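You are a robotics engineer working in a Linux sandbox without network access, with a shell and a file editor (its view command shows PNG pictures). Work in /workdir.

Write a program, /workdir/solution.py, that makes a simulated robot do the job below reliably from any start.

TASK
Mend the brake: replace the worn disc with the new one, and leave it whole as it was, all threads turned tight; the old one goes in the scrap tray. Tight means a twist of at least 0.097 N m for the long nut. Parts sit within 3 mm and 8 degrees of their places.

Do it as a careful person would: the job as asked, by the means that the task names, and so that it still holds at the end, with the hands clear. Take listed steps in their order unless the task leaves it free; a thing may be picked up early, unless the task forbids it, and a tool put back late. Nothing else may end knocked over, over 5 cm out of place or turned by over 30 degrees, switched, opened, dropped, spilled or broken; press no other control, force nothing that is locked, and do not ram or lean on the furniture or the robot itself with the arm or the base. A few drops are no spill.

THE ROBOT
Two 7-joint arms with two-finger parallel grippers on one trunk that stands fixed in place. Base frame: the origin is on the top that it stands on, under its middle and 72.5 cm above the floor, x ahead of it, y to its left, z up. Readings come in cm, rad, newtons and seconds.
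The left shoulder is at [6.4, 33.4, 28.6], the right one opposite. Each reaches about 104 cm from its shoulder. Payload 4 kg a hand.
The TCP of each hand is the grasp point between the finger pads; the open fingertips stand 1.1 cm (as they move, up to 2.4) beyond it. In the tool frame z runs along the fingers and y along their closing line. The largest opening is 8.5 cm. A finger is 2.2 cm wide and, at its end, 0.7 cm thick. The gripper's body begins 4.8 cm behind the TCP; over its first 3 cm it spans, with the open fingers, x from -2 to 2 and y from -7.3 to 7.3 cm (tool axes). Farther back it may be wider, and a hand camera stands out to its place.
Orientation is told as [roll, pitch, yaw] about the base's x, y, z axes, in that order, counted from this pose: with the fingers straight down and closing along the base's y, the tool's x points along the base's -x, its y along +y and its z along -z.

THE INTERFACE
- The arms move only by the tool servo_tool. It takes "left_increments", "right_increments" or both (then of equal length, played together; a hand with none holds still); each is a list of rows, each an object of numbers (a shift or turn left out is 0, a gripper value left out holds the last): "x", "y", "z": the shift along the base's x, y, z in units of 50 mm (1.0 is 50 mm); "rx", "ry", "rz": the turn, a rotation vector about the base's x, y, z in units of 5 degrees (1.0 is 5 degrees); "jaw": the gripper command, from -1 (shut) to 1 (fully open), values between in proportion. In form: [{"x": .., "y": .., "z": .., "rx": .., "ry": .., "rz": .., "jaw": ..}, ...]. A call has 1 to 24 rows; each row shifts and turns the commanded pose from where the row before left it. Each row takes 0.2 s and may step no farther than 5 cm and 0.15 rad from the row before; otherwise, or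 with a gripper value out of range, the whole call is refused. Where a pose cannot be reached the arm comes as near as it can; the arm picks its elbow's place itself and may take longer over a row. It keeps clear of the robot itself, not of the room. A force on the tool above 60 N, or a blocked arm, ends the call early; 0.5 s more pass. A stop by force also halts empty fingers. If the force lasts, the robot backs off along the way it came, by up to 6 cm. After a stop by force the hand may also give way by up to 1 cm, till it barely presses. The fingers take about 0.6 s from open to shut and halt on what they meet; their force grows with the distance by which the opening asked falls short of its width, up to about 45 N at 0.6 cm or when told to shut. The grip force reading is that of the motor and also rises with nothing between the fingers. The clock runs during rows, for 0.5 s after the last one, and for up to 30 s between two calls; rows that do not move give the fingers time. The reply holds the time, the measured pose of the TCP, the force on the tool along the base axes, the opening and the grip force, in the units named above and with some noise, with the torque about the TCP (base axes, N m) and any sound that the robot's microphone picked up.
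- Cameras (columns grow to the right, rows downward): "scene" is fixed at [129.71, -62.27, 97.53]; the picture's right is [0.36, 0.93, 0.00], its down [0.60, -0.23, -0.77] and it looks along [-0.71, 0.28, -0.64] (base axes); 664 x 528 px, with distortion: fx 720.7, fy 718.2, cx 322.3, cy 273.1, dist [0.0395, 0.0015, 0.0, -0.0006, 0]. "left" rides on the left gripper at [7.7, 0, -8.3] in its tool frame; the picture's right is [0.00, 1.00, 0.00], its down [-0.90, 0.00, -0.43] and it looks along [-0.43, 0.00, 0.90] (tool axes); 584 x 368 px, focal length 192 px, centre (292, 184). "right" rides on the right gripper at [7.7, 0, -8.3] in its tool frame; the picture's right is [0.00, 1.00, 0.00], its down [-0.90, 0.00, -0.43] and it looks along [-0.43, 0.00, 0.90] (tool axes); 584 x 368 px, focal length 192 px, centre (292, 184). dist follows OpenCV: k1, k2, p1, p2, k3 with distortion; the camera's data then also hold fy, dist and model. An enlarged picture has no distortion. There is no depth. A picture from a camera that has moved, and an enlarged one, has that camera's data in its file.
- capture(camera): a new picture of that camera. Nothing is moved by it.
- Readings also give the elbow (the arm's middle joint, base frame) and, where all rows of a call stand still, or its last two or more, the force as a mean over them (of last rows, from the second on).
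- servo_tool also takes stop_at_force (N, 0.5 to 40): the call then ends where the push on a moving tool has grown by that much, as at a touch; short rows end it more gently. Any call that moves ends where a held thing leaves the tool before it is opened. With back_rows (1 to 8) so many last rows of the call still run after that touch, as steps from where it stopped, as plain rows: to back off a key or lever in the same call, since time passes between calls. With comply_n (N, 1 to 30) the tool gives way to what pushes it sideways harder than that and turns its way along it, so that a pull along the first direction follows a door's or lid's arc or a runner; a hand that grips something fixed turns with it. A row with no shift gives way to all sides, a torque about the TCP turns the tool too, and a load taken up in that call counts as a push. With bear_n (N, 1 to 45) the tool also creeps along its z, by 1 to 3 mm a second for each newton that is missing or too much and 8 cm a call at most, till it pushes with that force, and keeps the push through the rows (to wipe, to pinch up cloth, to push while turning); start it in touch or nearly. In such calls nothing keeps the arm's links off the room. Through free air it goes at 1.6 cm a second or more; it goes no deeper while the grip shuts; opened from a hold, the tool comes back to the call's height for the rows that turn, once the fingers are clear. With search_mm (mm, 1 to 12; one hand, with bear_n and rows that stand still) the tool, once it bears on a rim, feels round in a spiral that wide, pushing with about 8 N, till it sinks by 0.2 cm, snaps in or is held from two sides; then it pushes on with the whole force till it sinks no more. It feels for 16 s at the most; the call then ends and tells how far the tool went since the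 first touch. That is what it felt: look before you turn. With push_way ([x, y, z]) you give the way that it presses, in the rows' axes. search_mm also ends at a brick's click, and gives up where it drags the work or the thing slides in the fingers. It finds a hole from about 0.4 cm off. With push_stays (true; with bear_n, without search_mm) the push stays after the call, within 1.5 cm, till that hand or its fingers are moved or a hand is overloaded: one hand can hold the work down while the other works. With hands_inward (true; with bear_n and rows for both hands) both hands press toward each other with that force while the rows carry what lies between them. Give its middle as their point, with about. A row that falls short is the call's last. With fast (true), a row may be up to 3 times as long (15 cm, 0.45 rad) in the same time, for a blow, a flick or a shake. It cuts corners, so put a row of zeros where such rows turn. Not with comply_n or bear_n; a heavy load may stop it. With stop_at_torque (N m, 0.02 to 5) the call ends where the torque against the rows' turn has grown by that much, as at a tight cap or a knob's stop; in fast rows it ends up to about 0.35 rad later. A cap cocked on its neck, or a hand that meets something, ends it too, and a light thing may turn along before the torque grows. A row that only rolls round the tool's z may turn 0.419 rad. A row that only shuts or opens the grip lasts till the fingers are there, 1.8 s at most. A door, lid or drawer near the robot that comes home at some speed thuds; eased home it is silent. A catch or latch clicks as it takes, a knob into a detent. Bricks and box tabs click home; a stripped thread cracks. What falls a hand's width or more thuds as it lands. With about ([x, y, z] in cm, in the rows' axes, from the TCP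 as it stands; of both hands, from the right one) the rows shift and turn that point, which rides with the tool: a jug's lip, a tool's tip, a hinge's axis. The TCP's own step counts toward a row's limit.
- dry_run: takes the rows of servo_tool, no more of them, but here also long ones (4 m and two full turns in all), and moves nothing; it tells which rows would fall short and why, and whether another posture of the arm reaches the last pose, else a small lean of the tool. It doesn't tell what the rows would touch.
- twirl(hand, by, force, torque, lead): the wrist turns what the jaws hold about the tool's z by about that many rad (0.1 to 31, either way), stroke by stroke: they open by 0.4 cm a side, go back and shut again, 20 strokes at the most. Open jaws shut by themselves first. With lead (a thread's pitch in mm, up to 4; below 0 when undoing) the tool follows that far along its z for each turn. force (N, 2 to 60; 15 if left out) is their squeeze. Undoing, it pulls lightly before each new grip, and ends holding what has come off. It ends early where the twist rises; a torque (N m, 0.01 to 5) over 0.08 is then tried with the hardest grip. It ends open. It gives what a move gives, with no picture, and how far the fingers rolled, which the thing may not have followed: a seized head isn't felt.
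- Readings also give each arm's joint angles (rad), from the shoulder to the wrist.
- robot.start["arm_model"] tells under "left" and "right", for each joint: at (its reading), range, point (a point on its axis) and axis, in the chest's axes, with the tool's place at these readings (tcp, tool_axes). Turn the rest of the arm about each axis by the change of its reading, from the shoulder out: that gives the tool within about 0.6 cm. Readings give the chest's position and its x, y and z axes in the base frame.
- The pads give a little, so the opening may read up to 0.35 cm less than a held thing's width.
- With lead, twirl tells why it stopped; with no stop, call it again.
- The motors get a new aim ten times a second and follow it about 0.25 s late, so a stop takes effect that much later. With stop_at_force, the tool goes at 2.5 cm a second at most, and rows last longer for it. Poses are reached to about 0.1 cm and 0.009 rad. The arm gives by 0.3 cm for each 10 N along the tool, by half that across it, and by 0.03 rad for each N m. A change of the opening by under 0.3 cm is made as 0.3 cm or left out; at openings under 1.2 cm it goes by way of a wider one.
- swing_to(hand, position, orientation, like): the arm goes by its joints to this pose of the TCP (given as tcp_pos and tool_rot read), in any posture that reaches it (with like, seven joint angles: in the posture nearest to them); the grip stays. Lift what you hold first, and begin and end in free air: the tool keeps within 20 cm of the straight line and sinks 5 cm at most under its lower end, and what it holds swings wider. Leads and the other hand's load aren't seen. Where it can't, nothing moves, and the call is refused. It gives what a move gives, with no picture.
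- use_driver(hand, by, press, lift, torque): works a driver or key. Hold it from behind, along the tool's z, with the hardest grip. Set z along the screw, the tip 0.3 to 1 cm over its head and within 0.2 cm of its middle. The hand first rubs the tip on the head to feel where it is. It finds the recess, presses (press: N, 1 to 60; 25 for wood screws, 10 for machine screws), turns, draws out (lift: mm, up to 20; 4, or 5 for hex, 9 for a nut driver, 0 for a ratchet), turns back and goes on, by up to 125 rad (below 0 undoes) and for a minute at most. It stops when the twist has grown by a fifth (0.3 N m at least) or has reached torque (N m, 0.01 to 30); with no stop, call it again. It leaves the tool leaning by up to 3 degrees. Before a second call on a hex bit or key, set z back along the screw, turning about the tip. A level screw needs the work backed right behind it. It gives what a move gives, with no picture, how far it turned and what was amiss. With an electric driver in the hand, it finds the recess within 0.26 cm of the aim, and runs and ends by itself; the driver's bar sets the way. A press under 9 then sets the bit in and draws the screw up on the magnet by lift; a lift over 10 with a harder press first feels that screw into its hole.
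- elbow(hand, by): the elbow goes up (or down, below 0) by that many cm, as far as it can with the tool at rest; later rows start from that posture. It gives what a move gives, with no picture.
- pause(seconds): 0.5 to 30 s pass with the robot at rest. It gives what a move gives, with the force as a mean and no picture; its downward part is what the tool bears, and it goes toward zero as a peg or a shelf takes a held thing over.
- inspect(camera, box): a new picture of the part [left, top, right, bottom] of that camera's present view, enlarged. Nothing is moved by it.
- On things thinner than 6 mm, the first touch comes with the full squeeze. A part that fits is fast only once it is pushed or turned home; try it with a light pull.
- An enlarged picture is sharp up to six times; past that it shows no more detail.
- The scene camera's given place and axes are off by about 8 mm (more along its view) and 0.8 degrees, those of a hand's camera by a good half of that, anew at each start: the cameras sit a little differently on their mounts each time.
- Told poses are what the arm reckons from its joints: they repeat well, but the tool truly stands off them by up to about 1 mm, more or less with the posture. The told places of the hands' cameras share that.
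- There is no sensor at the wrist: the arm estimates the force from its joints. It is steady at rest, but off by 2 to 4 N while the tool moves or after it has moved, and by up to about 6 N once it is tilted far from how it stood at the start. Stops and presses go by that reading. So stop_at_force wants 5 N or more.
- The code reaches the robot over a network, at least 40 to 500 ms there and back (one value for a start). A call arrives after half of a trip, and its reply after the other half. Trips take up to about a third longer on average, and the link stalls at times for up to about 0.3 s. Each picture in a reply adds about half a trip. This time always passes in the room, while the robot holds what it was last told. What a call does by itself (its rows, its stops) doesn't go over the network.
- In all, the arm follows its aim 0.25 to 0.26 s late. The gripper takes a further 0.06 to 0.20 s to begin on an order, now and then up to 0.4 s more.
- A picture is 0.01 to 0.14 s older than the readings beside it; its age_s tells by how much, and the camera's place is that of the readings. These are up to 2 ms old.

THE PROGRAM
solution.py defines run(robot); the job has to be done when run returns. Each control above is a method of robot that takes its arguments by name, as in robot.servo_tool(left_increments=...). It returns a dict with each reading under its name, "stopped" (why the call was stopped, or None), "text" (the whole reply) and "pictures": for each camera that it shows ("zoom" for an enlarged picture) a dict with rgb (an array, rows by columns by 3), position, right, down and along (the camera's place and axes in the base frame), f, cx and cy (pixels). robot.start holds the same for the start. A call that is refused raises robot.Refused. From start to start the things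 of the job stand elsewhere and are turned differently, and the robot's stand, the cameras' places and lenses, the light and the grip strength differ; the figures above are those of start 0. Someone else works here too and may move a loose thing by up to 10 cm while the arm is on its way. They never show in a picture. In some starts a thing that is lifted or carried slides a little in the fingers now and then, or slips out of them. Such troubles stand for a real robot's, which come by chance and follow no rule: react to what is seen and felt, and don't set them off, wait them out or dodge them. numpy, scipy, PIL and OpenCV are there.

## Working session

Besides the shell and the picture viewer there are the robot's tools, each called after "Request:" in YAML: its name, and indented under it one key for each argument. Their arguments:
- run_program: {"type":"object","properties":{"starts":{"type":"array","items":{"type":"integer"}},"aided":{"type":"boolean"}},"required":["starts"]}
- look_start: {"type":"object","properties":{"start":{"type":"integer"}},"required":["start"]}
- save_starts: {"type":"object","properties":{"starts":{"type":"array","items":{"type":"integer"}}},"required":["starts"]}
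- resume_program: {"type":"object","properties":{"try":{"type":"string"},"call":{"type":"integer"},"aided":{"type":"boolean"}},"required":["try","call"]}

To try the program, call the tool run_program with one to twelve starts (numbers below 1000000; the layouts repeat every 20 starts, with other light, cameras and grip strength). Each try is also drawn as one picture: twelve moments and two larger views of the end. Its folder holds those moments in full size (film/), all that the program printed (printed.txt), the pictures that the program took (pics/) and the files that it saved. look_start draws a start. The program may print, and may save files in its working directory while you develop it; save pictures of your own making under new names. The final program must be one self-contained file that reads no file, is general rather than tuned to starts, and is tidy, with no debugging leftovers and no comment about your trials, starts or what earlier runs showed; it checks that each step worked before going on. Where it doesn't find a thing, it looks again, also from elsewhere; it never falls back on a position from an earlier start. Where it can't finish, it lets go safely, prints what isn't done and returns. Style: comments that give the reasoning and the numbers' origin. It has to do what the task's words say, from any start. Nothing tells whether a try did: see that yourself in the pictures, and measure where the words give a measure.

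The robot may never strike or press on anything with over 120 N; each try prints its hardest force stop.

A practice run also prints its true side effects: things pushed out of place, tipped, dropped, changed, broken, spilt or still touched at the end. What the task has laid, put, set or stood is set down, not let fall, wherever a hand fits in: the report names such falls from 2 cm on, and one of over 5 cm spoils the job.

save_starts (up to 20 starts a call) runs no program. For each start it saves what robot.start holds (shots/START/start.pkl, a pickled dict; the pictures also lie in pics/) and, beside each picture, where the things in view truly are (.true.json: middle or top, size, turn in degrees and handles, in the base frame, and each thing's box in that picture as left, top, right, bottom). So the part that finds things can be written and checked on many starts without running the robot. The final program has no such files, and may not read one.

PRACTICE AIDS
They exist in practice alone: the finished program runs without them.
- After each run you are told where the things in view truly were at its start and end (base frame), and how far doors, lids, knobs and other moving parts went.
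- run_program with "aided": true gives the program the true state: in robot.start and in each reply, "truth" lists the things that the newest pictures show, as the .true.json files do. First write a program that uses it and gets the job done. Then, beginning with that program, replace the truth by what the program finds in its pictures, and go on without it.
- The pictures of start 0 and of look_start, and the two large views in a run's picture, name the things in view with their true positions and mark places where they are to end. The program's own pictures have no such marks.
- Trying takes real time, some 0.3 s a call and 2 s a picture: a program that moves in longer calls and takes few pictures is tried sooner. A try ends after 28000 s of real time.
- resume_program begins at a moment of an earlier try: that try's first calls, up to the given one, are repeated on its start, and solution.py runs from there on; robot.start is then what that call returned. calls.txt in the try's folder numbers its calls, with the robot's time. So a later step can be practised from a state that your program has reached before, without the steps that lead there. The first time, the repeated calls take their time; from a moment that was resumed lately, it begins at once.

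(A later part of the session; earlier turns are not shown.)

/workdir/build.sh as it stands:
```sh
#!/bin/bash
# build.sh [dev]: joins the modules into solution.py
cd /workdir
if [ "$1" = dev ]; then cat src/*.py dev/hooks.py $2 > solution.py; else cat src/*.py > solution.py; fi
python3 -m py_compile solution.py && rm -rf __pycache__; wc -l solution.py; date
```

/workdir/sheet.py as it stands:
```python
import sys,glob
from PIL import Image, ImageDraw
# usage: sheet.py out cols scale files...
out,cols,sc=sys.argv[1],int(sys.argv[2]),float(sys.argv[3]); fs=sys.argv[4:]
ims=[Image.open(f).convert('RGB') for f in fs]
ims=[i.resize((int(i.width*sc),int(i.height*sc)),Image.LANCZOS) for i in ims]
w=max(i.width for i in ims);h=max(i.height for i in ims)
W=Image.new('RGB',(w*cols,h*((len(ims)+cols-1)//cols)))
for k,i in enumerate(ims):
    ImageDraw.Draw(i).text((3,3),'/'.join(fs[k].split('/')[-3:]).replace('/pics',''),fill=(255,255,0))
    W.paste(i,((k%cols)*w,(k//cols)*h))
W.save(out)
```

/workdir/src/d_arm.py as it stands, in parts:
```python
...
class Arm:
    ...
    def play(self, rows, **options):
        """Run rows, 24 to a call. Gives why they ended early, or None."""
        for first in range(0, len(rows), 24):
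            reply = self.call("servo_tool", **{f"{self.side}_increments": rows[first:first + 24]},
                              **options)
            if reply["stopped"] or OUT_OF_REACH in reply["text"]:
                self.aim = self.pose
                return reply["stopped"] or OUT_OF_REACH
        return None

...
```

View /workdir/runs/035_start2000/film.png

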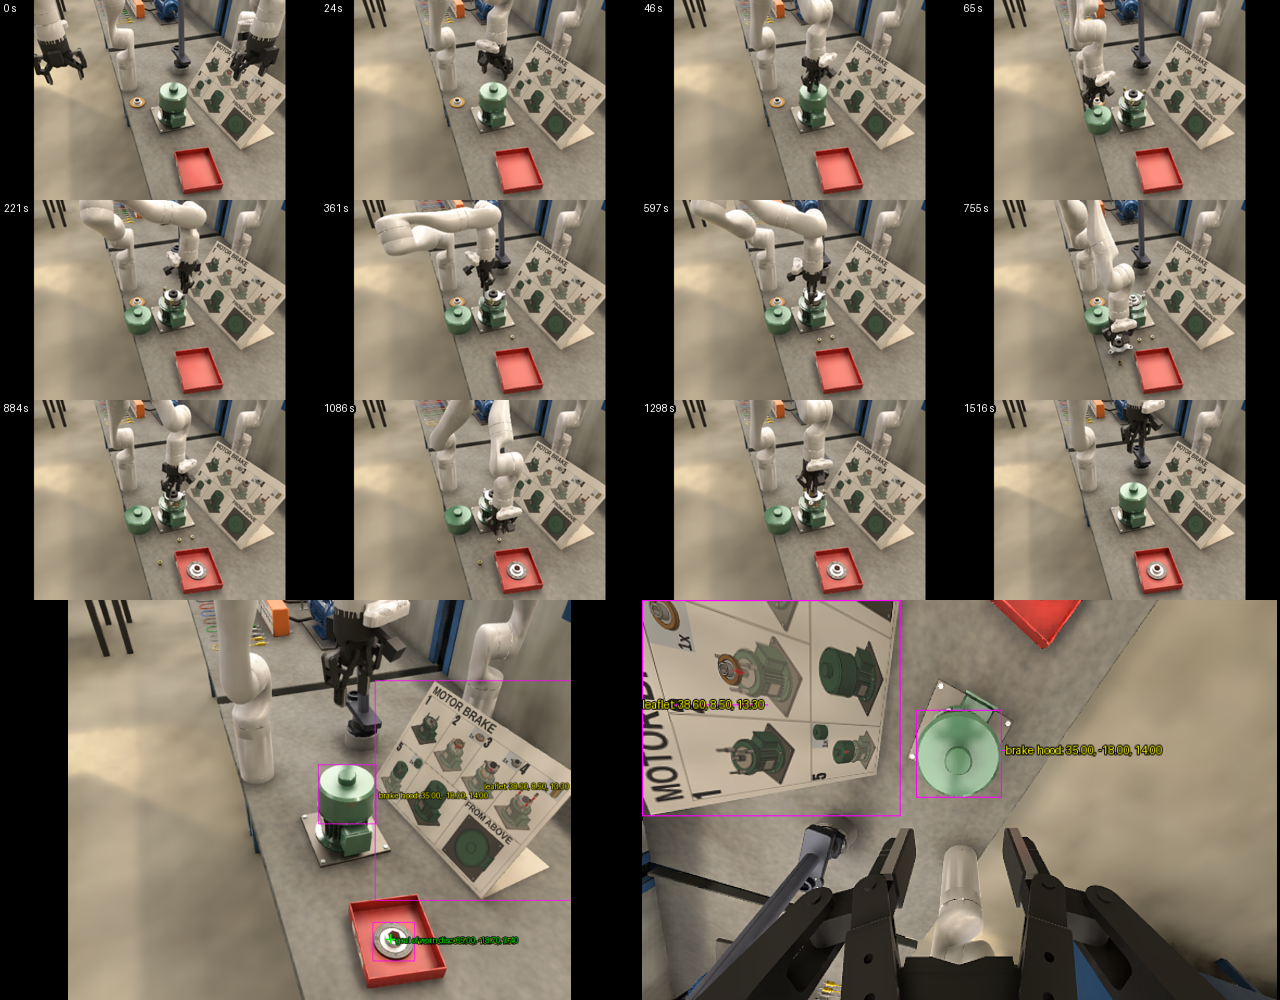

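```bash
cd /workdir; paste -sd' ' runs/035_start2000/calls.txt | sed 's/ s /:/g; s/servo_tool/S/g; s/inspect/I/g; s/capture/C/g' | fold -w 220 | sed -n 1,30p; ls runs/035_start2000/pics/*.png | xargs -n1 basename | paste -sd' '; cat dev/off.py | head -80
```

```text
1 1.1:S 2 9.1:swing_to 3 10.0:S 4 17.8:swing_to 5 17.8:I 6 21.8:S 7 21.9:C 8 23.9:S 9 24.0:I 10 27.8:S 11 27.8:I 12 31.6:S 13 31.7:I 14 34.5:S 15 34.5:C 16 39.5:S 17 39.6:I 18 40.4:S 19 41.2:S 20 42.0:S 21 44.1:S 22 45.6
:S 23 48.8:S 24 48.9:I 25 52.2:S 26 52.2:I 27 53.1:S 28 58.5:S 29 60.8:S 30 62.0:S 31 63.1:S 32 64.9:S 33 65.0:I 34 68.0:S 35 68.1:I 36 71.3:S 37 71.4:I 38 72.3:S 39 74.5:S 40 75.7:S 41 152.5:twirl 42 221.5:twirl 43 271.
5:twirl 44 273.1:S 45 273.1:I 46 279.0:S 47 282.6:S 48 282.6:I 49 283.5:S 50 286.8:S 51 288.0:S 52 288.9:S 53 290.7:S 54 290.8:I 55 294.9:S 56 295.0:I 57 296.0:S 58 298.1:S 59 299.1:S 60 361.2:twirl 61 427.9:twirl 62 493
.8:twirl 63 495.4:S 64 495.4:I 65 501.2:S 66 505.2:S 67 505.3:I 68 506.1:S 69 509.5:S 70 510.7:S 71 511.9:S 72 513.6:S 73 513.7:I 74 517.2:S 75 517.3:I 76 518.4:S 77 520.5:S 78 521.5:S 79 596.9:twirl 80 664.7:twirl 81 71
4.8:twirl 82 716.4:S 83 716.5:I 84 722.2:S 85 723.8:S 86 723.9:I 87 724.7:S 88 728.3:S 89 729.5:S 90 730.6:S 91 732.4:S 92 732.4:I 93 737.5:S 94 737.5:I 95 738.5:S 96 739.3:S 97 741.5:S 98 743.2:S 99 745.7:S 100 745.8:I 
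101 749.6:S 102 749.7:I 103 750.6:S 104 755.0:S 105 756.1:S 106 757.3:S 107 759.1:S 108 759.1:I 109 763.5:S 110 763.6:I 111 765.0:S 112 765.1:I 113 766.0:S 114 768.2:S 115 769.9:S 116 772.9:S 117 772.9:I 118 777.2:S 119 
777.2:I 120 777.4:I 121 780.0:S 122 780.1:I 123 781.0:S 124 784.0:S 125 785.3:S 126 786.5:S 127 788.2:S 128 788.3:I 129 794.0:S 130 794.0:I 131 796.0:S 132 796.8:S 133 797.9:S 134 798.8:S 135 799.5:S 136 801.3:S 137 802.
5:S 138 802.6:I 139 804.4:S 140 808.8:S 141 809.6:S 142 810.4:S 143 814.9:S 144 815.0:I 145 820.4:S 146 823.0:S 147 823.0:C 148 823.8:I 149 830.1:S 150 830.2:C 151 830.4:I 152 837.1:S 153 837.1:I 154 838.9:S 155 841.3:S 
156 843.0:S 157 844.6:S 158 844.6:I 159 849.2:S 160 849.3:I 161 850.2:S 162 851.0:S 163 855.8:S 164 856.9:S 165 858.1:S 166 859.9:S 167 859.9:I 168 863.4:S 169 863.4:I 170 865.5:S 171 866.3:S 172 868.5:S 173 870.1:S 174 
871.8:S 175 871.9:I 176 876.3:S 177 876.3:I 178 877.2:S 179 881.4:S 180 882.5:S 181 883.6:S 182 885.4:S 183 885.4:I 184 888.7:S 185 888.8:I 186 890.3:S 187 892.5:S 188 893.5:S 189 895.0:S 190 895.1:I 191 898.9:S 192 898.
9:I 193 899.8:S 194 902.2:S 195 903.4:S 196 964.8:twirl 197 1027.1:twirl 198 1078.0:twirl 199 1079.3:S 200 1081.1:S 201 1081.1:I 202 1085.9:S 203 1086.0:I 204 1087.6:S 205 1089.8:S 206 1090.9:S 207 1092.5:S 208 1092.6:I 
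209 1096.7:S 210 1096.8:I 211 1097.7:S 212 1100.1:S 213 1101.1:S 214 1160.9:twirl 215 1230.7:twirl 216 1279.9:twirl 217 1281.2:S 218 1283.0:S 219 1283.0:I 220 1287.5:S 221 1287.5:I 222 1289.1:S 223 1291.3:S 224 1292.2:S 
225 1293.8:S 226 1293.9:I 227 1298.4:S 228 1298.4:I 229 1299.3:S 230 1301.6:S 231 1302.7:S 232 1367.1:twirl 233 1439.0:twirl 234 1478.0:twirl 235 1478.8:S 236 1480.7:S 237 1480.7:I 238 1486.4:S 239 1488.2:S 240 1488.2:I 
241 1489.1:S 242 1491.3:S 243 1492.9:S 244 1494.5:S 245 1494.6:I 246 1498.7:S 247 1498.8:I 248 1499.9:S 249 1505.0:S 250 1506.4:S 251 1509.3:S 252 1510.7:S 253 1512.5:S 254 1513.5:S 255 1513.5:I 256 1516.0:S
000_left.png 000_right.png 000_scene.png 007_zoom.png 009_right.png 012_zoom.png 014_zoom.png 017_zoom.png 019_right.png 022_zoom.png 030_zoom.png 033_zoom.png 042_zoom.png 044_zoom.png 047_zoom.png 058_zoom.png 061_zoom.png 068_zoom.png 070_zoom.png 081_zoom.png 084_zoom.png 090_zoom.png 092_zoom.png 104_zoom.png 107_zoom.png 113_zoom.png 115_zoom.png 121_zoom.png 123_zoom.png 130_zoom.png 132_zoom.png 134_zoom.png 139_zoom.png 141_zoom.png 142_zoom.png 144_zoom.png 150_zoom.png 152_zoom.png 161_zoom.png 167_zoom.png 170_right.png 171_zoom.png 173_right.png 174_zoom.png 176_zoom.png 182_zoom.png 184_zoom.png 191_zoom.png 193_zoom.png 199_zoom.png 201_zoom.png 208_zoom.png 210_zoom.png 215_zoom.png 217_zoom.png 228_zoom.png 231_zoom.png 236_zoom.png 238_zoom.png 249_zoom.png 251_zoom.png 256_zoom.png 259_zoom.png 270_zoom.png 273_zoom.png 278_zoom.png 280_zoom.png 288_zoom.png
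# offline helpers (exec'd after the modules)
import pickle, glob, json, time, sys
from PIL import Image, ImageDraw
np.set_printoptions(precision=3, suppress=True, linewidth=200)
def load(run, mount=True):
    L = pickle.load(open(glob.glob(f'runs/{run}*')[0] + '/log.pkl', 'rb'))
    for e in L:
        p = e['picture']; p['rgb'] = cv2.imdecode(np.frombuffer(p['rgb'], np.uint8), 1)
        e['view'] = View(p, e['mount'] if mount else None, e['hand'], e['opening'])
    return L
def draw(view, items, text='', k=1):
    im = Image.fromarray(view.rgb).resize((view.rgb.shape[1]*k, view.rgb.shape[0]*k)); d = ImageDraw.Draw(im)
    for shape, where in items:
        px, n, ok = view.outline(shape, where)
        for (u, v), o in zip((px+0.5)*k-0.5, ok):
            d.ellipse([u-1, v-1, u+1, v+1], fill=(255, 0, 255) if o else (0, 120, 255))
    d.text((3, 3), text, fill=(255, 255, 0)); return im
def sheet(ims, cols, out='pics/a.png', sc=1):
    ims = [i if isinstance(i, Image.Image) else Image.fromarray(i) for i in ims]
    if sc != 1: ims = [i.resize((int(i.width*sc), int(i.height*sc)), Image.LANCZOS) for i in ims]
    w = max(i.width for i in ims); h = max(i.height for i in ims)
    W = Image.new('RGB', (w*cols, h*((len(ims)+cols-1)//cols)))
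    for k, i in enumerate(ims): W.paste(i, ((k % cols)*w, (k//cols)*h))
    W.save(out)
def truth(e, name):
    for t in e['truth'] or []:
        if t['name'] == name and 'centre' in t: return t
def stage1(s):
    L = load(f'01[34]_start{s}/'[:-1] + '/'[:0]) if False else None
    d = [g for g in glob.glob('runs/01[34]_start*') if g.endswith(f'_start{s}')][0]
    L = pickle.load(open(d + '/log.pkl', 'rb')); m = L[-1]['mount']
    for e in L:
        p = e['picture']; p['rgb'] = cv2.imdecode(np.frombuffer(p['rgb'], np.uint8), 1)
        e['view'] = View(p, m, e['hand'], e['opening'])
    T = {}
    for c in ('scene', 'left', 'right'):
        for t in json.load(open(f'shots/{s}/pics/000_{c}.true.json'))['things']: T.setdefault(t['name'], t)
    h = T['brake hood']
    return L, pose([*h['centre'][:2], 0], np.radians(h['yaw'])), T
def true_pose(t, z=0):
    return pose([*t.get('centre', t.get('top'))[:2], z], np.radians(t['yaw']))
class FakeRobot:
    def __init__(self, s): self.start = pickle.load(open(f'shots/{s}/start.pkl', 'rb'))
def scene(s):
    """A Job as it stands after the survey, rebuilt from the first stage's logs."""
    L, hood, T = stage1(s)
    job = Job(FakeRobot(s)); place = place_of(hood)
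    job.arm = arm = sorted(job.arms, key=lambda arm: abs(flat(place - arm.shoulder) - 42))[0]
    over = [e['view'] for e in L if e['point'] is None][:2]
    job.hood.mount(pose(place + UP * HOOD_SEAT))
    job.new.pose = true_pose(T['new disc']); job.tray.pose = true_pose(T['scrap tray'])
    job.bench = Bench(hood, over, job.things, [a.shoulder for a in job.arms])
    return job, over, T
def map_image(job, over, extra=(), k=1):
    b = job.bench
    img = np.zeros(b.points.shape, np.float32); n = np.zeros(b.points.shape[:2] + (1,), np.float32)
    for v in over:
        px = v.project(b.points); ok = (v.framed(px) & ~v.behind_fingers(b.points))[..., None]
        img += v.sample(v.rgb, px) * ok; n += ok
    img = img / np.maximum(n, 1)
    img[b.to_unknown <= 0] = img[b.to_unknown <= 0] * 0.6 + [100, 0, 0]
    img[b.to_edge <= 0] = img[b.to_edge <= 0] * 0.6 + [0, 0, 100]
    reach = np.linalg.norm((b.points - job.arm.shoulder)[..., :2], axis=2)
    for r in (30, 68): img[abs(reach - r) < 0.15] = (0, 255, 255)
    img[abs(b.distance(b.points - UP * 50, b.solids() + b.stand)) < 0.15] = (255, 255, 0)
    for p, r in extra: img[abs(np.linalg.norm((b.points - p)[..., :2], axis=2) - r) < 0.2] = (255, 0, 255)
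    return img.clip(0, 255).astype(np.uint8)[::-1, ::-1][40:-40, 40:-40]
def restore(run, call=None):
    """A Job from a dumped state (the last one by default)."""
    d = glob.glob(f'runs/{run}')[0]
    files = sorted(glob.glob(d + '/state_*.pkl'), key=lambda f: int(f.split('_')[-1][:-4]))
    s = pickle.load(open(f'{d}/state_{call}.pkl' if call else files[-1], 'rb'))
    r = FakeRobot(int(d.split('start')[-1]) % 20); r.start.update(s['start'])
    job = Job(r); arm = job.arm = job.arms[s['side'] == 'right']; job.spare = job.arms[s['side'] != 'right']
    arm.mount, arm.grasp, arm.aim = s['mount'], s['grasp'], s['aim']
    named = {t.name: t for t in job.things}
    for n, v in s['things'].items(): vars(named[n]).update(v)
    b = job.bench = Bench.__new__(Bench); vars(b).update(s['bench']); b.things = job.things
    b.stand = [(p, x, y, 6.5 if r == 8 else r, t) for p, x, y, r, t in b.stand]
    b.to_unknown, b.to_edge = depth(b.to_unknown > 0), depth(b.to_edge > 0)
```

```bash
cd /workdir; python3 sheet.py pics/a.png 3 0.75 runs/035_start2000/pics/{150_zoom,152_zoom,161_zoom,167_zoom,170_right,171_zoom,173_right,174_zoom,176_zoom}.png; cat runs/035_start2000/pics/152_zoom.json | head -40; ls runs/035_start2000/film
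```

```text
{"position": [32.9, -25.53, 11.16], "right": [0.4394, -0.8983, -0.0008], "down": [-0.5095, -0.2499, 0.8234], "along": [-0.7399, -0.3614, -0.5674], "f": 544.7, "cx": 292.0, "cy": 201.0, "age_s": 0.069}00_0s.png
01_24s.png
02_46s.png
03_65s.png
04_221s.png
05_361s.png
06_597s.png
07_755s.png
08_884s.png
09_1086s.png
10_1298s.png
11_1516s.png
```

View /workdir/pics/a.png

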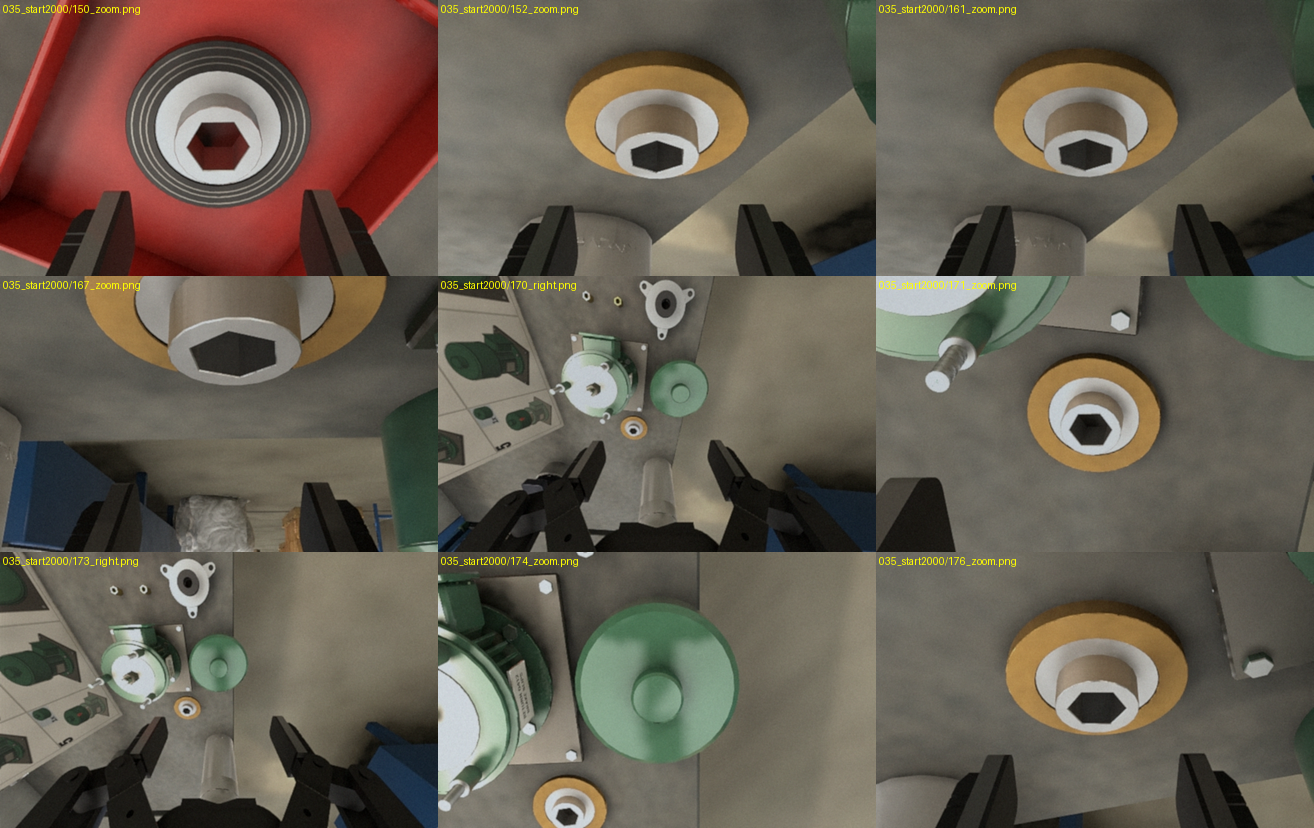

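```bash
cd /workdir; cat dev/hooks.py; cat dev/brief.sh; W=200 dev/brief.sh 034_start237 430 510
```

```text
# ======== development hooks
import warnings; warnings.filterwarnings('ignore', 'Gimbal')
import pickle as _pk, time as _time, sys as _sys
np.set_printoptions(precision=3, suppress=True, linewidth=200)
LOG = []
_logf = open('log.txt', 'w')
def say(*a):
    print(*a, file=_logf, flush=True)
_truth = {}
def _note_truth(reply):
    """Tell how the things in view moved."""
    out = []
    for t in reply.get('truth') or []:
        if 'centre' in t and t['name'] != 'leaflet':
            out.append((t['name'].split()[-1] if t['name'] != 'new disc' else 'new', tuple(t['centre']), t['yaw'], t['tilt']))
    new = [o for o in out if o not in _truth]
    for o in out: _truth[o] = 1
    return new
_look = Arm.look
def _logged_look(self, point=None, half=None):
    v = _look(self, point, half)
    p = dict(v.picture); p['rgb'] = cv2.imencode('.png', v.rgb)[1].tobytes()
    LOG.append(dict(picture=p, mount=self.mount.copy(), hand=v.hand, opening=v.opening, side=self.side,
                    holding=self.holding and self.holding.name, grasp=None if self.grasp is None else self.grasp.copy(),
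                    truth=_last.get('truth'), where=_sys._getframe(1).f_code.co_name, time=self.reply['time'], point=point))
    say('   look', len(LOG) - 1, LOG[-1]['where'], _note_truth(_last) or '')
    return v
Arm.look = _logged_look
_last = {}
_count = [0]
class _Spy:
    def __init__(self, robot): self._r = robot
    def __getattr__(self, name):
        f = getattr(self._r, name)
        if name in ('start', 'Refused') or not callable(f): return f
        def call(**kw):
            _count[0] += 1
            try: r = f(**kw)
            except Exception as e:
                say('  REFUSED', name, str(e)[:300]); raise
            _last.clear(); _last.update(r)
            if name not in ('capture', 'inspect', 'dry_run'):
                side = kw.get('hand') or ('left' if 'left_increments' in kw else 'right')
                if name == 'pause': side = _JOB[0].arm.side if _JOB else 'right'
                g = lambda k: r[f'{side}_{k}']
                rows = kw.get(f'{side}_increments', [])
                opts = {k: v for k, v in kw.items() if 'increments' not in k and k not in ('hand', 'position', 'orientation', 'like')}
                extra = [l[:150] for l in r['text'].split('\n') if not l.startswith(('left_', 'right_', 'chest', 'time', 'stopped')) and 'joints allow' not in l and l != r['stopped']]
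                fr = _sys._getframe(1); names = []
                while fr and len(names) < 6:
                    if fr.f_code.co_name not in ('call', 'play', 'trace', '<lambda>', 'run', '<module>', 'wrapped') and fr.f_code.co_filename.endswith('solution.py'): names.append(fr.f_code.co_name)
                    fr = fr.f_back
                say(f"  #{_count[0]} {r['time']:.0f}s {'<'.join(names[:3])} n{len(rows)} {opts or ''} p{g('tcp_pos')} r{g('tool_rot')} F{g('ft_force')} o{g('opening')} q{np.round(g('joint angles'), 1).tolist()}".replace(', ', ','), (r['stopped'] or '')[:120], extra or '')
            return r
        return call
def _fmt(x):
    if isinstance(x, Thing): return x.name
    if isinstance(x, np.ndarray) and x.shape == (4, 4):
        return f"{np.round(place_of(x), 2).tolist()}@{np.degrees(Rotation.from_matrix(x[:3, :3]).as_euler('xyz'))[::-1].round(1).tolist()}".replace(', ', ',')
    if isinstance(x, (tuple, list)): return '(' + ','.join(_fmt(y) for y in x[:4]) + ')'
    if isinstance(x, (float, np.floating)): return f'{x:.2f}'
    if isinstance(x, (bool, np.bool_, str, int)) or x is None: return str(x)
    return '.'
def _watch(cls, name, after=None):
    f = getattr(cls, name)
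    def wrapped(self, *a, **k):
        t = _time.process_time()
        try: r = f(self, *a, **k)
        except Trouble as e:
            say(' TROUBLE in', name, e); raise
        say(f' {name}({",".join(_fmt(x) for x in a[:2] if isinstance(x, (Thing, str)))}) -> {_fmt(r)}', after(self, *a) if after else '')
        return r
    setattr(cls, name, wrapped)
_locate = locate
def locate(view, shape, guess, *a, **k):
    r = _locate(view, shape, guess, *a, **k)
    if _sys._getframe(1).f_code.co_name not in ('spot', 'attempt'): say('     locate', _fmt(r))
    return r
def _tell(name):
    f = globals()[name]
    def g(*a, **k):
        r = f(*a, **k); say('     ' + name, _fmt(r)); return r
    globals()[name] = g
_tell('spot')
_cred = Job.credible
def _credible(self, view, part, where, score):
    r = _cred(self, view, part, where, score)
    if score > 0.5: say('     locate_ credible', _fmt(where), f'{score:.2f}', r)
    return r
Job.credible = _credible
_JOB = []
_init = Job.__init__
def _job_init(self, robot):
    _init(self, robot); _JOB.append(self)
Job.__init__ = _job_init
for _n in ('visit', 'pick', 'set_down', 'take_off', 'scrap', 'put_on', 'shift', 'drag', 'recover', 'park', 'withdraw'): _watch(Job, _n)
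_watch(Job, 'hunt', lambda s, p: _fmt(p.pose))
_watch(Job, 'identify', lambda s, p, pt: f'{pt.round(1)} {_fmt(p.pose)} mounted {getattr(p, "mounted", 0)}')
_watch(Job, 'take_bearings', lambda s, p, v: _fmt(p.pose))
_cg = Job.check_grasp
def _check(self):
    before = self.arm.grasp.copy(); log = []
    global fit
    real = fit
    def spy(*a, **k):
        r = real(*a, **k); log.append(r); return r
    fit = spy
    try: _cg(self)
    finally: fit = real
    best = max(log, key=lambda r: r[1])
    say(' check_grasp', self.arm.holding.name, f'{log[0][1]:.2f}/{best[1]:.2f}', 'fit', _fmt(np.linalg.inv(self.arm.pose) @ best[0]), 'was', _fmt(before),
        'CHANGED ' + _fmt(self.arm.grasp) if apart(before, self.arm.grasp)[0] > 1e-6 else '')
Job.check_grasp = _check
for _n in ('best_hold', 'best_goal', 'best_drag'): _watch(Bench, _n)

# state dumps for resuming: plain data only
def _dump(job, tag):
    if job.bench is None: return
    arm, b = job.arm, job.bench
    state = dict(call=_count[0], side=arm.side, mount=arm.mount, grasp=arm.grasp, aim=arm.aim,
                 holding=arm.holding and arm.holding.name, step=_step[0],
                 lie=next(((p.name, p.lies.index(arm.lie), arm.lie.grips.index(arm.grip)) for p in job.parts if arm.lie in p.lies and arm.grip in arm.lie.grips), None),
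                 things={t.name: {k: v for k, v in vars(t).items() if k in ('pose', 'seat', 'mounted', 'lost_at', 'lost_yaw', 'handled')} for t in job.things},
                 bench={k: (v.astype(np.float16) if k.startswith('to_') else v) for k, v in vars(b).items() if k not in ('things', 'points')},
                 start={k: v for k, v in job.robot.start.items() if k in ('arm_model', 'chest position')},
                 size=arm.picture_size, focal=arm.focal)
    _pk.dump(state, open(f'state_{_count[0]}.pkl', 'wb')); say('STATE', tag, _count[0])
_step = [0]
_rec = Job.recover
def _recover(self):
    _dump(self, 'recover'); return _rec(self)
Job.recover = _recover
_fin = Job.finish
def _finish(self):
    _dump(self, 'finish'); return _fin(self)
Job.finish = _finish
_persist = Job.persist
def _logged_persist(self, step, **k):
    say('STEP', _step[0], self.steps()[_step[0]][0])
    if _step[0] in (6, 7, 9, 12): _dump(self, 'step')
    r = _persist(self, step, **k); _step[0] += 1; return r
Job.persist = _logged_persist
def _restore(robot, path):
    s = _pk.load(open(path, 'rb'))
    class R:
        def __getattr__(self, n): return getattr(robot, n)
    r = R(); r.start = dict(robot.pause(seconds=0.5)); _count[0] = s['call'] + 1
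    r.start.update(s['start']); pic = dict(rgb=np.zeros(s['size'][::-1] + (3,), np.uint8), f=s['focal'])
    r.start['pictures'] = dict(left=pic, right=pic)
    job = Job(r); arm = job.arm = job.arms[s['side'] == 'right']; job.spare = job.arms[s['side'] != 'right']
    arm.mount, arm.grasp, arm.aim = s['mount'], s['grasp'], s['aim']
    named = {t.name: t for t in job.things}
    for n, v in s['things'].items(): vars(named[n]).update(v)
    arm.holding = named.get(s['holding']); arm.lie = s['lie'] and named[s['lie'][0]].lies[s['lie'][1]]; arm.grip = arm.lie and arm.lie.grips[(s['lie'] + (0,))[2]]
    b = job.bench = Bench.__new__(Bench); vars(b).update(s['bench']); b.things = job.things
    b.stand = [(p, x, y, 6.5 if r == 8 else r, t) for p, x, y, r, t in b.stand]
    b.to_unknown, b.to_edge = depth(b.to_unknown > 0), depth(b.to_edge > 0)
    xs, ys = np.meshgrid(*[np.arange(-MAP_HALF, MAP_HALF, CELL)] * 2, indexing="ij")
    b.points = b.motor + np.dstack([xs, ys, 0 * xs]); _step[0] = s['step']
    return job

# practice only: let a carried part fall now and then
CHAOS = dict(p=0.0, most=0, only=None)
_rng = np.random.default_rng()
_travel = Job.travel
def _chaos_travel(self, goal, opening=None):
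    arm = self.arm
    names = [f.function for f in __import__('inspect').stack()[:8]]
    if (arm.holding and CHAOS['most'] > 0 and 'bring' in names and _rng.random() < CHAOS['p']
            and (not CHAOS['only'] or any(w in arm.holding.name for w in CHAOS['only']))):
        poses = self.bench.route(arm, goal, 2.5)
        if len(poses) > 3:
            CHAOS['most'] -= 1
            poses = poses[:_rng.integers(2, len(poses)) + 1]
            rows = [step_row(a, b) for a, b in zip([arm.aim] + poses, poses)]
            rows[-2].update(jaw_row(arm.grip.width + 1.2))
            say('CHAOS', arm.holding.name, _fmt(poses[-1] @ arm.grasp))
            arm.aim = poses[-1]; arm.play(rows + [jaw_row(0)] + [{}] * 4)
    return _travel(self, goal, opening)
Job.travel = _chaos_travel
_run = run
def _finally():
    _pk.dump(LOG, open('log.pkl', 'wb')); say('cpu', _time.process_time())
def run(robot):
    try: _run(_Spy(robot))
    finally: _finally()
#!/bin/bash
# brief.sh run [from to]: the log without servo lines
grep -n -v "^  #\|^     locate\|best_goal\|^   look [0-9]* look $\|withdraw()" runs/$1/log.txt | awk -F: -v a=${2:-0} -v b=${3:-99999} '$1>=a && $1<=b' | cut -c1-${W:-210}
434: set_down() -> True 
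435:   look 79 look [('nut', (31.1, 12.0, 0.7), 60.0, 90)]
437: park() -> True 
438: shift(long nut 1) -> None 
439: best_hold(long nut 1) -> None 
440: pick(long nut 1) -> False 
441: best_hold(long nut 1) -> ([30.15,12.43,0.63]@[59.6,-0.2,90.0],.,[0.0,1.73,2.82]@[-90.0,-35.0,0.0]) 
449: pick(long nut 1) -> True 
451:   look 81 check_grasp [('nut', (31.0, 12.0, 2.1), 59.0, 90)]
452: check_grasp long nut 1 0.75/0.84 fit [-0.18,-0.08,-3.34]@[90.4,1.3,32.1] was [-0.26,0.0,-3.31]@[90.2,-0.2,34.7] 
457: TROUBLE in set_down the hand can't get there: out of reach
458: TROUBLE in park the hand can't get there: out of reach
459: TROUBLE in shift the hand can't get there: out of reach
460: TROUBLE in put_on the hand can't get there: out of reach
461:STATE recover 247
463:   look 82 check_grasp [('nut', (30.2, 10.7, 6.9), -134.0, 170)]
464: check_grasp long nut 1 0.80/0.80 fit [-0.41,0.03,-3.19]@[92.2,0.1,34.9] was [-0.26,0.0,-3.31]@[90.2,-0.2,34.7] 
468: TROUBLE in set_down the hand can't get there: out of reach
469: TROUBLE in park the hand can't get there: out of reach
470: TROUBLE in recover the hand can't get there: out of reach
471:STATE recover 251
473:   look 83 check_grasp [('nut', (30.1, 10.3, 8.3), -136.0, 170)]
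474: check_grasp long nut 1 0.81/0.84 fit [-0.35,0.02,-3.26]@[92.0,0.2,34.7] was [-0.26,0.0,-3.31]@[90.2,-0.2,34.7] 
478: TROUBLE in set_down the hand can't get there: out of reach
479: TROUBLE in park the hand can't get there: out of reach
480: TROUBLE in recover the hand can't get there: out of reach
481:STATE recover 255
483:   look 84 check_grasp [('nut', (29.0, 10.8, 8.5), -125.0, 176)]
484: check_grasp long nut 1 0.84/0.84 fit [-0.3,0.04,-3.33]@[90.4,0.0,34.7] was [-0.26,0.0,-3.31]@[90.2,-0.2,34.7] 
488: TROUBLE in set_down the hand can't get there: out of reach
489: TROUBLE in park the hand can't get there: out of reach
490: TROUBLE in recover the hand can't get there: out of reach
491:STATE recover 259
493:   look 85 check_grasp [('nut', (28.5, 10.4, 10.0), -127.0, 176)]
494: check_grasp long nut 1 0.84/0.84 fit [-0.3,0.01,-3.34]@[90.4,0.1,34.7] was [-0.26,0.0,-3.31]@[90.2,-0.2,34.7] 
498: TROUBLE in set_down the hand can't get there: out of reach
499: TROUBLE in park the hand can't get there: out of reach
500: TROUBLE in recover the hand can't get there: out of reach
501:STATE recover 263
503:   look 86 check_grasp [('nut', (27.8, 8.6, 11.1), -134.0, 176)]
504: check_grasp long nut 1 0.82/0.85 fit [-0.31,0.04,-3.33]@[91.8,0.1,36.0] was [-0.26,0.0,-3.31]@[90.2,-0.2,34.7] 
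507:   look 87 check_grasp [('nut', (29.8, 7.7, 5.3), -91.0, 178)]
508: check_grasp long nut 1 0.79/0.84 fit [-0.24,-0.05,-3.3]@[90.9,1.0,34.3] was [-0.26,0.0,-3.31]@[90.2,-0.2,34.7] 
```

```bash
cd /workdir; sed -n '441,512p' runs/034_start237/log.txt | grep "^  #\|best_goal" | cut -c1-330
```

```text
  #237 1149s travel<_chaos_travel<approach n24  p[35.69,9.12,6.16] r[0.004,0.819,-0.93] F[-1.4,1.3,-1.5] o2.52 q[0.4,0.9,-0.1,1.7,2.2,-0.9,-0.7]  
  #238 1151s travel<_chaos_travel<approach n5  p[36.2,8.89,5.2] r[0.005,0.955,-0.529] F[-0.6,2.5,-0.2] o2.52 q[0.4,1.1,-0.1,1.3,2.4,-1.4,-0.7]  
  #240 1153s go<approach<pick n1  p[34.73,9.67,4.05] r[-0.003,0.967,-0.566] F[0.9,1.1,-2.4] o2.52 q[0.4,1.2,-0.1,1.3,2.4,-1.3,-0.7]  
  #241 1156s lower<approach<pick n9 {'stop_at_force': 6.0} p[32.65,10.96,2.31] r[-0.003,0.967,-0.564] F[0.1,1.3,-2.4] o2.52 q[0.5,1.2,-0.2,1.3,2.4,-1.2,-0.7]  
  #242 1157s jaw<pick<<genexpr> n1  p[32.65,10.96,2.3] r[-0.003,0.965,-0.563] F[0.0,1.3,-2.3] o1.52 q[0.5,1.2,-0.2,1.3,2.4,-1.2,-0.7]  
  #243 1158s rise<lift<shift n5  p[32.64,10.96,3.78] r[-0.003,0.965,-0.563] F[0.3,1.8,-4.0] o1.52 q[0.5,1.1,-0.2,1.4,2.4,-1.3,-0.7]  
 best_goal() -> [29.9,11.74,0.0]@[-89.7,0.0,0.0] 
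  #245 1167s travel<_chaos_travel<bring n24  p[31.63,11.43,7.64] r[-0.003,-0.426,-2.844] F[0.3,0.8,-0.8] o1.52 q[1.4,1.4,1.6,1.2,1.8,-2.1,-3.1]  
  #246 1168s travel<_chaos_travel<bring n4  p[31.62,11.3,7.62] r[-0.004,-0.426,-2.852] F[1.2,0.6,-1.6] o1.52 q[1.4,1.4,1.6,1.2,1.8,-2.0,-3.1]  ['right hand out of reach, approached as far as the arm can: row 1 (row 1: joint 6, 7 at its end (1 is at the shoulder); short by 0.2 cm and 0.122 rad)']
  #247 1169s travel<_chaos_travel<bring n6  p[31.54,11.11,7.56] r[-0.014,-0.438,-2.861] F[0.9,2.0,0.5] o1.52 q[1.4,1.4,1.6,1.2,1.8,-2.1,-3.1]  ['right hand out of reach, approached as far as the arm can: row 2 (row 2: joint 6, 7 at its end (1 is at the shoulder); short by 0.2 cm and 0.087 rad)']
  #248 1171s rise<lift<free_hand n5  p[31.54,10.99,9.04] r[-0.014,-0.438,-2.861] F[0.3,0.5,-2.3] o1.52 q[1.4,1.4,1.5,1.2,1.8,-2.1,-3.1]  
 best_goal() -> [29.9,11.74,0.0]@[-119.7,0.0,0.0] 
  #250 1173s travel<_chaos_travel<bring n10  p[31.45,10.94,9.02] r[-0.017,-0.43,-2.868] F[0.9,1.0,-1.6] o1.52 q[1.4,1.4,1.6,1.2,1.8,-2.0,-3.1]  ['right hand out of reach, approached as far as the arm can: row 2 (row 2: joint 6, 7 at its end (1 is at the shoulder); short by 0.1 cm and 0.087 rad)']
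  #251 1174s travel<_chaos_travel<bring n10  p[31.4,10.67,8.98] r[-0.031,-0.435,-2.885] F[0.8,1.9,-2.1] o1.52 q[1.4,1.4,1.5,1.3,1.8,-2.0,-3.1]  ['right hand out of reach, approached as far as the arm can: row 2 (row 2: joint 6, 7 at its end (1 is at the shoulder); short by 0.1 cm and 0.087 rad)']
  #252 1176s rise<lift<free_hand n5  p[31.49,10.51,10.46] r[-0.031,-0.435,-2.885] F[-0.9,2.3,-1.6] o1.52 q[1.4,1.3,1.6,1.2,1.8,-2.1,-3.1]  
 best_goal() -> [29.9,11.74,0.0]@[-59.7,0.0,0.0] 
  #254 1179s travel<_chaos_travel<bring n6  p[30.29,11.59,9.14] r[-0.014,-0.537,-2.713] F[0.8,1.5,0.5] o1.52 q[1.4,1.3,1.4,1.0,1.9,-2.0,-3.1]  ['right hand out of reach, approached as far as the arm can: row 4 (row 4: joint 6, 7 at its end (1 is at the shoulder); short by 1.2 cm and 0.087 rad)']
  #255 1180s travel<_chaos_travel<bring n2  p[30.49,11.62,9.12] r[-0.023,-0.548,-2.691] F[0.2,2.3,-0.3] o1.52 q[1.3,1.3,1.3,1.0,1.9,-2.1,-3.1]  ['right hand out of reach, approached as far as the arm can: row 1 (row 1: joint 6, 7 at its end (1 is at the shoulder); short by 1.3 cm and 0.105 rad)']
  #256 1182s rise<lift<free_hand n5  p[30.43,11.49,10.53] r[-0.023,-0.546,-2.682] F[0.2,0.6,-1.1] o1.52 q[1.3,1.3,1.3,1.0,2.0,-2.1,-3.1]  
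 best_goal() -> [29.9,7.74,0.0]@[-119.7,0.0,0.0] 
  #258 1184s travel<_chaos_travel<bring n11  p[30.43,11.49,10.52] r[-0.023,-0.546,-2.682] F[0.2,0.7,-1.1] o1.52 q[1.3,1.3,1.3,1.0,2.0,-2.1,-3.1]  ['right hand out of reach, approached as far as the arm can: row 1 (row 1: joint 6, 7 at its end (1 is at the shoulder); short by 0.4 cm and 0.052 rad)']
  #259 1185s travel<_chaos_travel<bring n11  p[29.96,11.04,10.54] r[-0.024,-0.546,-2.726] F[0.2,2.2,-1.1] o1.52 q[1.4,1.3,1.3,1.1,2.0,-2.0,-3.1]  ['right hand out of reach, approached as far as the arm can: row 2 (row 2: joint 6, 7 at its end (1 is at the shoulder); short by 0.5 cm and 0.105 rad)']
  #260 1187s rise<lift<free_hand n5  p[29.98,10.93,12.04] r[-0.024,-0.546,-2.726] F[-0.5,0.7,-1.7] o1.52 q[1.4,1.3,1.3,1.1,2.0,-2.1,-3.1]  
 best_goal() -> [29.9,7.74,0.0]@[-89.7,0.0,0.0] 
  #262 1189s travel<_chaos_travel<bring n7  p[29.63,10.39,11.97] r[-0.026,-0.546,-2.756] F[1.3,2.4,0.0] o1.52 q[1.4,1.3,1.3,1.1,2.0,-2.0,-3.1]  ['right hand out of reach, approached as far as the arm can: row 2 (row 2: joint 6, 7 at its end (1 is at the shoulder); short by 0.8 cm and 0.087 rad)']
  #263 1190s travel<_chaos_travel<bring n6  p[29.46,9.16,11.71] r[-0.023,-0.558,-2.84] F[-0.4,2.2,-0.7] o1.52 q[1.4,1.3,1.4,1.2,2.0,-2.1,-3.1]  ['right hand out of reach, approached as far as the arm can: row 2 (row 2: joint 6, 7 at its end (1 is at the shoulder); short by 0.4 cm and 0.052 rad)']
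  #264 1192s rise<lift<free_hand n5  p[29.38,8.94,13.08] r[-0.037,-0.553,-2.832] F[1.7,2.6,-2.3] o1.52 q[1.4,1.2,1.4,1.2,2.0,-2.1,-3.1]  
 best_goal() -> [29.9,7.74,0.0]@[-29.7,0.0,0.0] 
  #266 1195s travel<_chaos_travel<bring n9  p[30.72,9.16,7.12] r[-0.005,-0.607,-2.094] F[0.4,1.1,2.0] o1.52 q[1.4,1.3,1.2,0.9,2.3,-2.0,-2.6]  
  #268 1199s go<set_down<park n1  p[30.69,9.16,6.67] r[-0.005,-0.605,-2.096] F[-0.1,1.4,1.3] o1.52 q[1.4,1.3,1.2,0.9,2.3,-2.0,-2.6]  
  #269 1202s lower<set_down<park n18 {'stop_at_force': 6.0} p[30.75,9.18,2.91] r[-0.005,-0.607,-2.096] F[0.8,1.0,2.2] o1.48 q[1.4,1.4,1.1,0.9,2.3,-1.9,-2.6] stopped in row 13 (right hand): the force on the tool changed by as much as was asked; the commanded pose now lies on th 
  #270 1204s lower<set_down<park n9 {'stop_at_force': 6.0} p[30.75,9.2,2.91] r[-0.005,-0.605,-2.096] F[0.8,1.8,2.6] o1.48 q[1.4,1.4,1.1,0.9,2.3,-1.9,-2.6] stopped in row 3 (right hand): the force on the tool changed by as much as was asked; the commanded pose now lies on the 
  #271 1205s jaw<let_go<set_down n1  p[30.75,9.19,2.9] r[-0.005,-0.605,-2.096] F[0.7,1.7,1.9] o2.6 q[1.4,1.4,1.1,0.9,2.3,-1.9,-2.6]  
```

```bash
cd /workdir; ./build.sh dev
```

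```text
2269 solution.py
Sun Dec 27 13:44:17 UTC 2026
```

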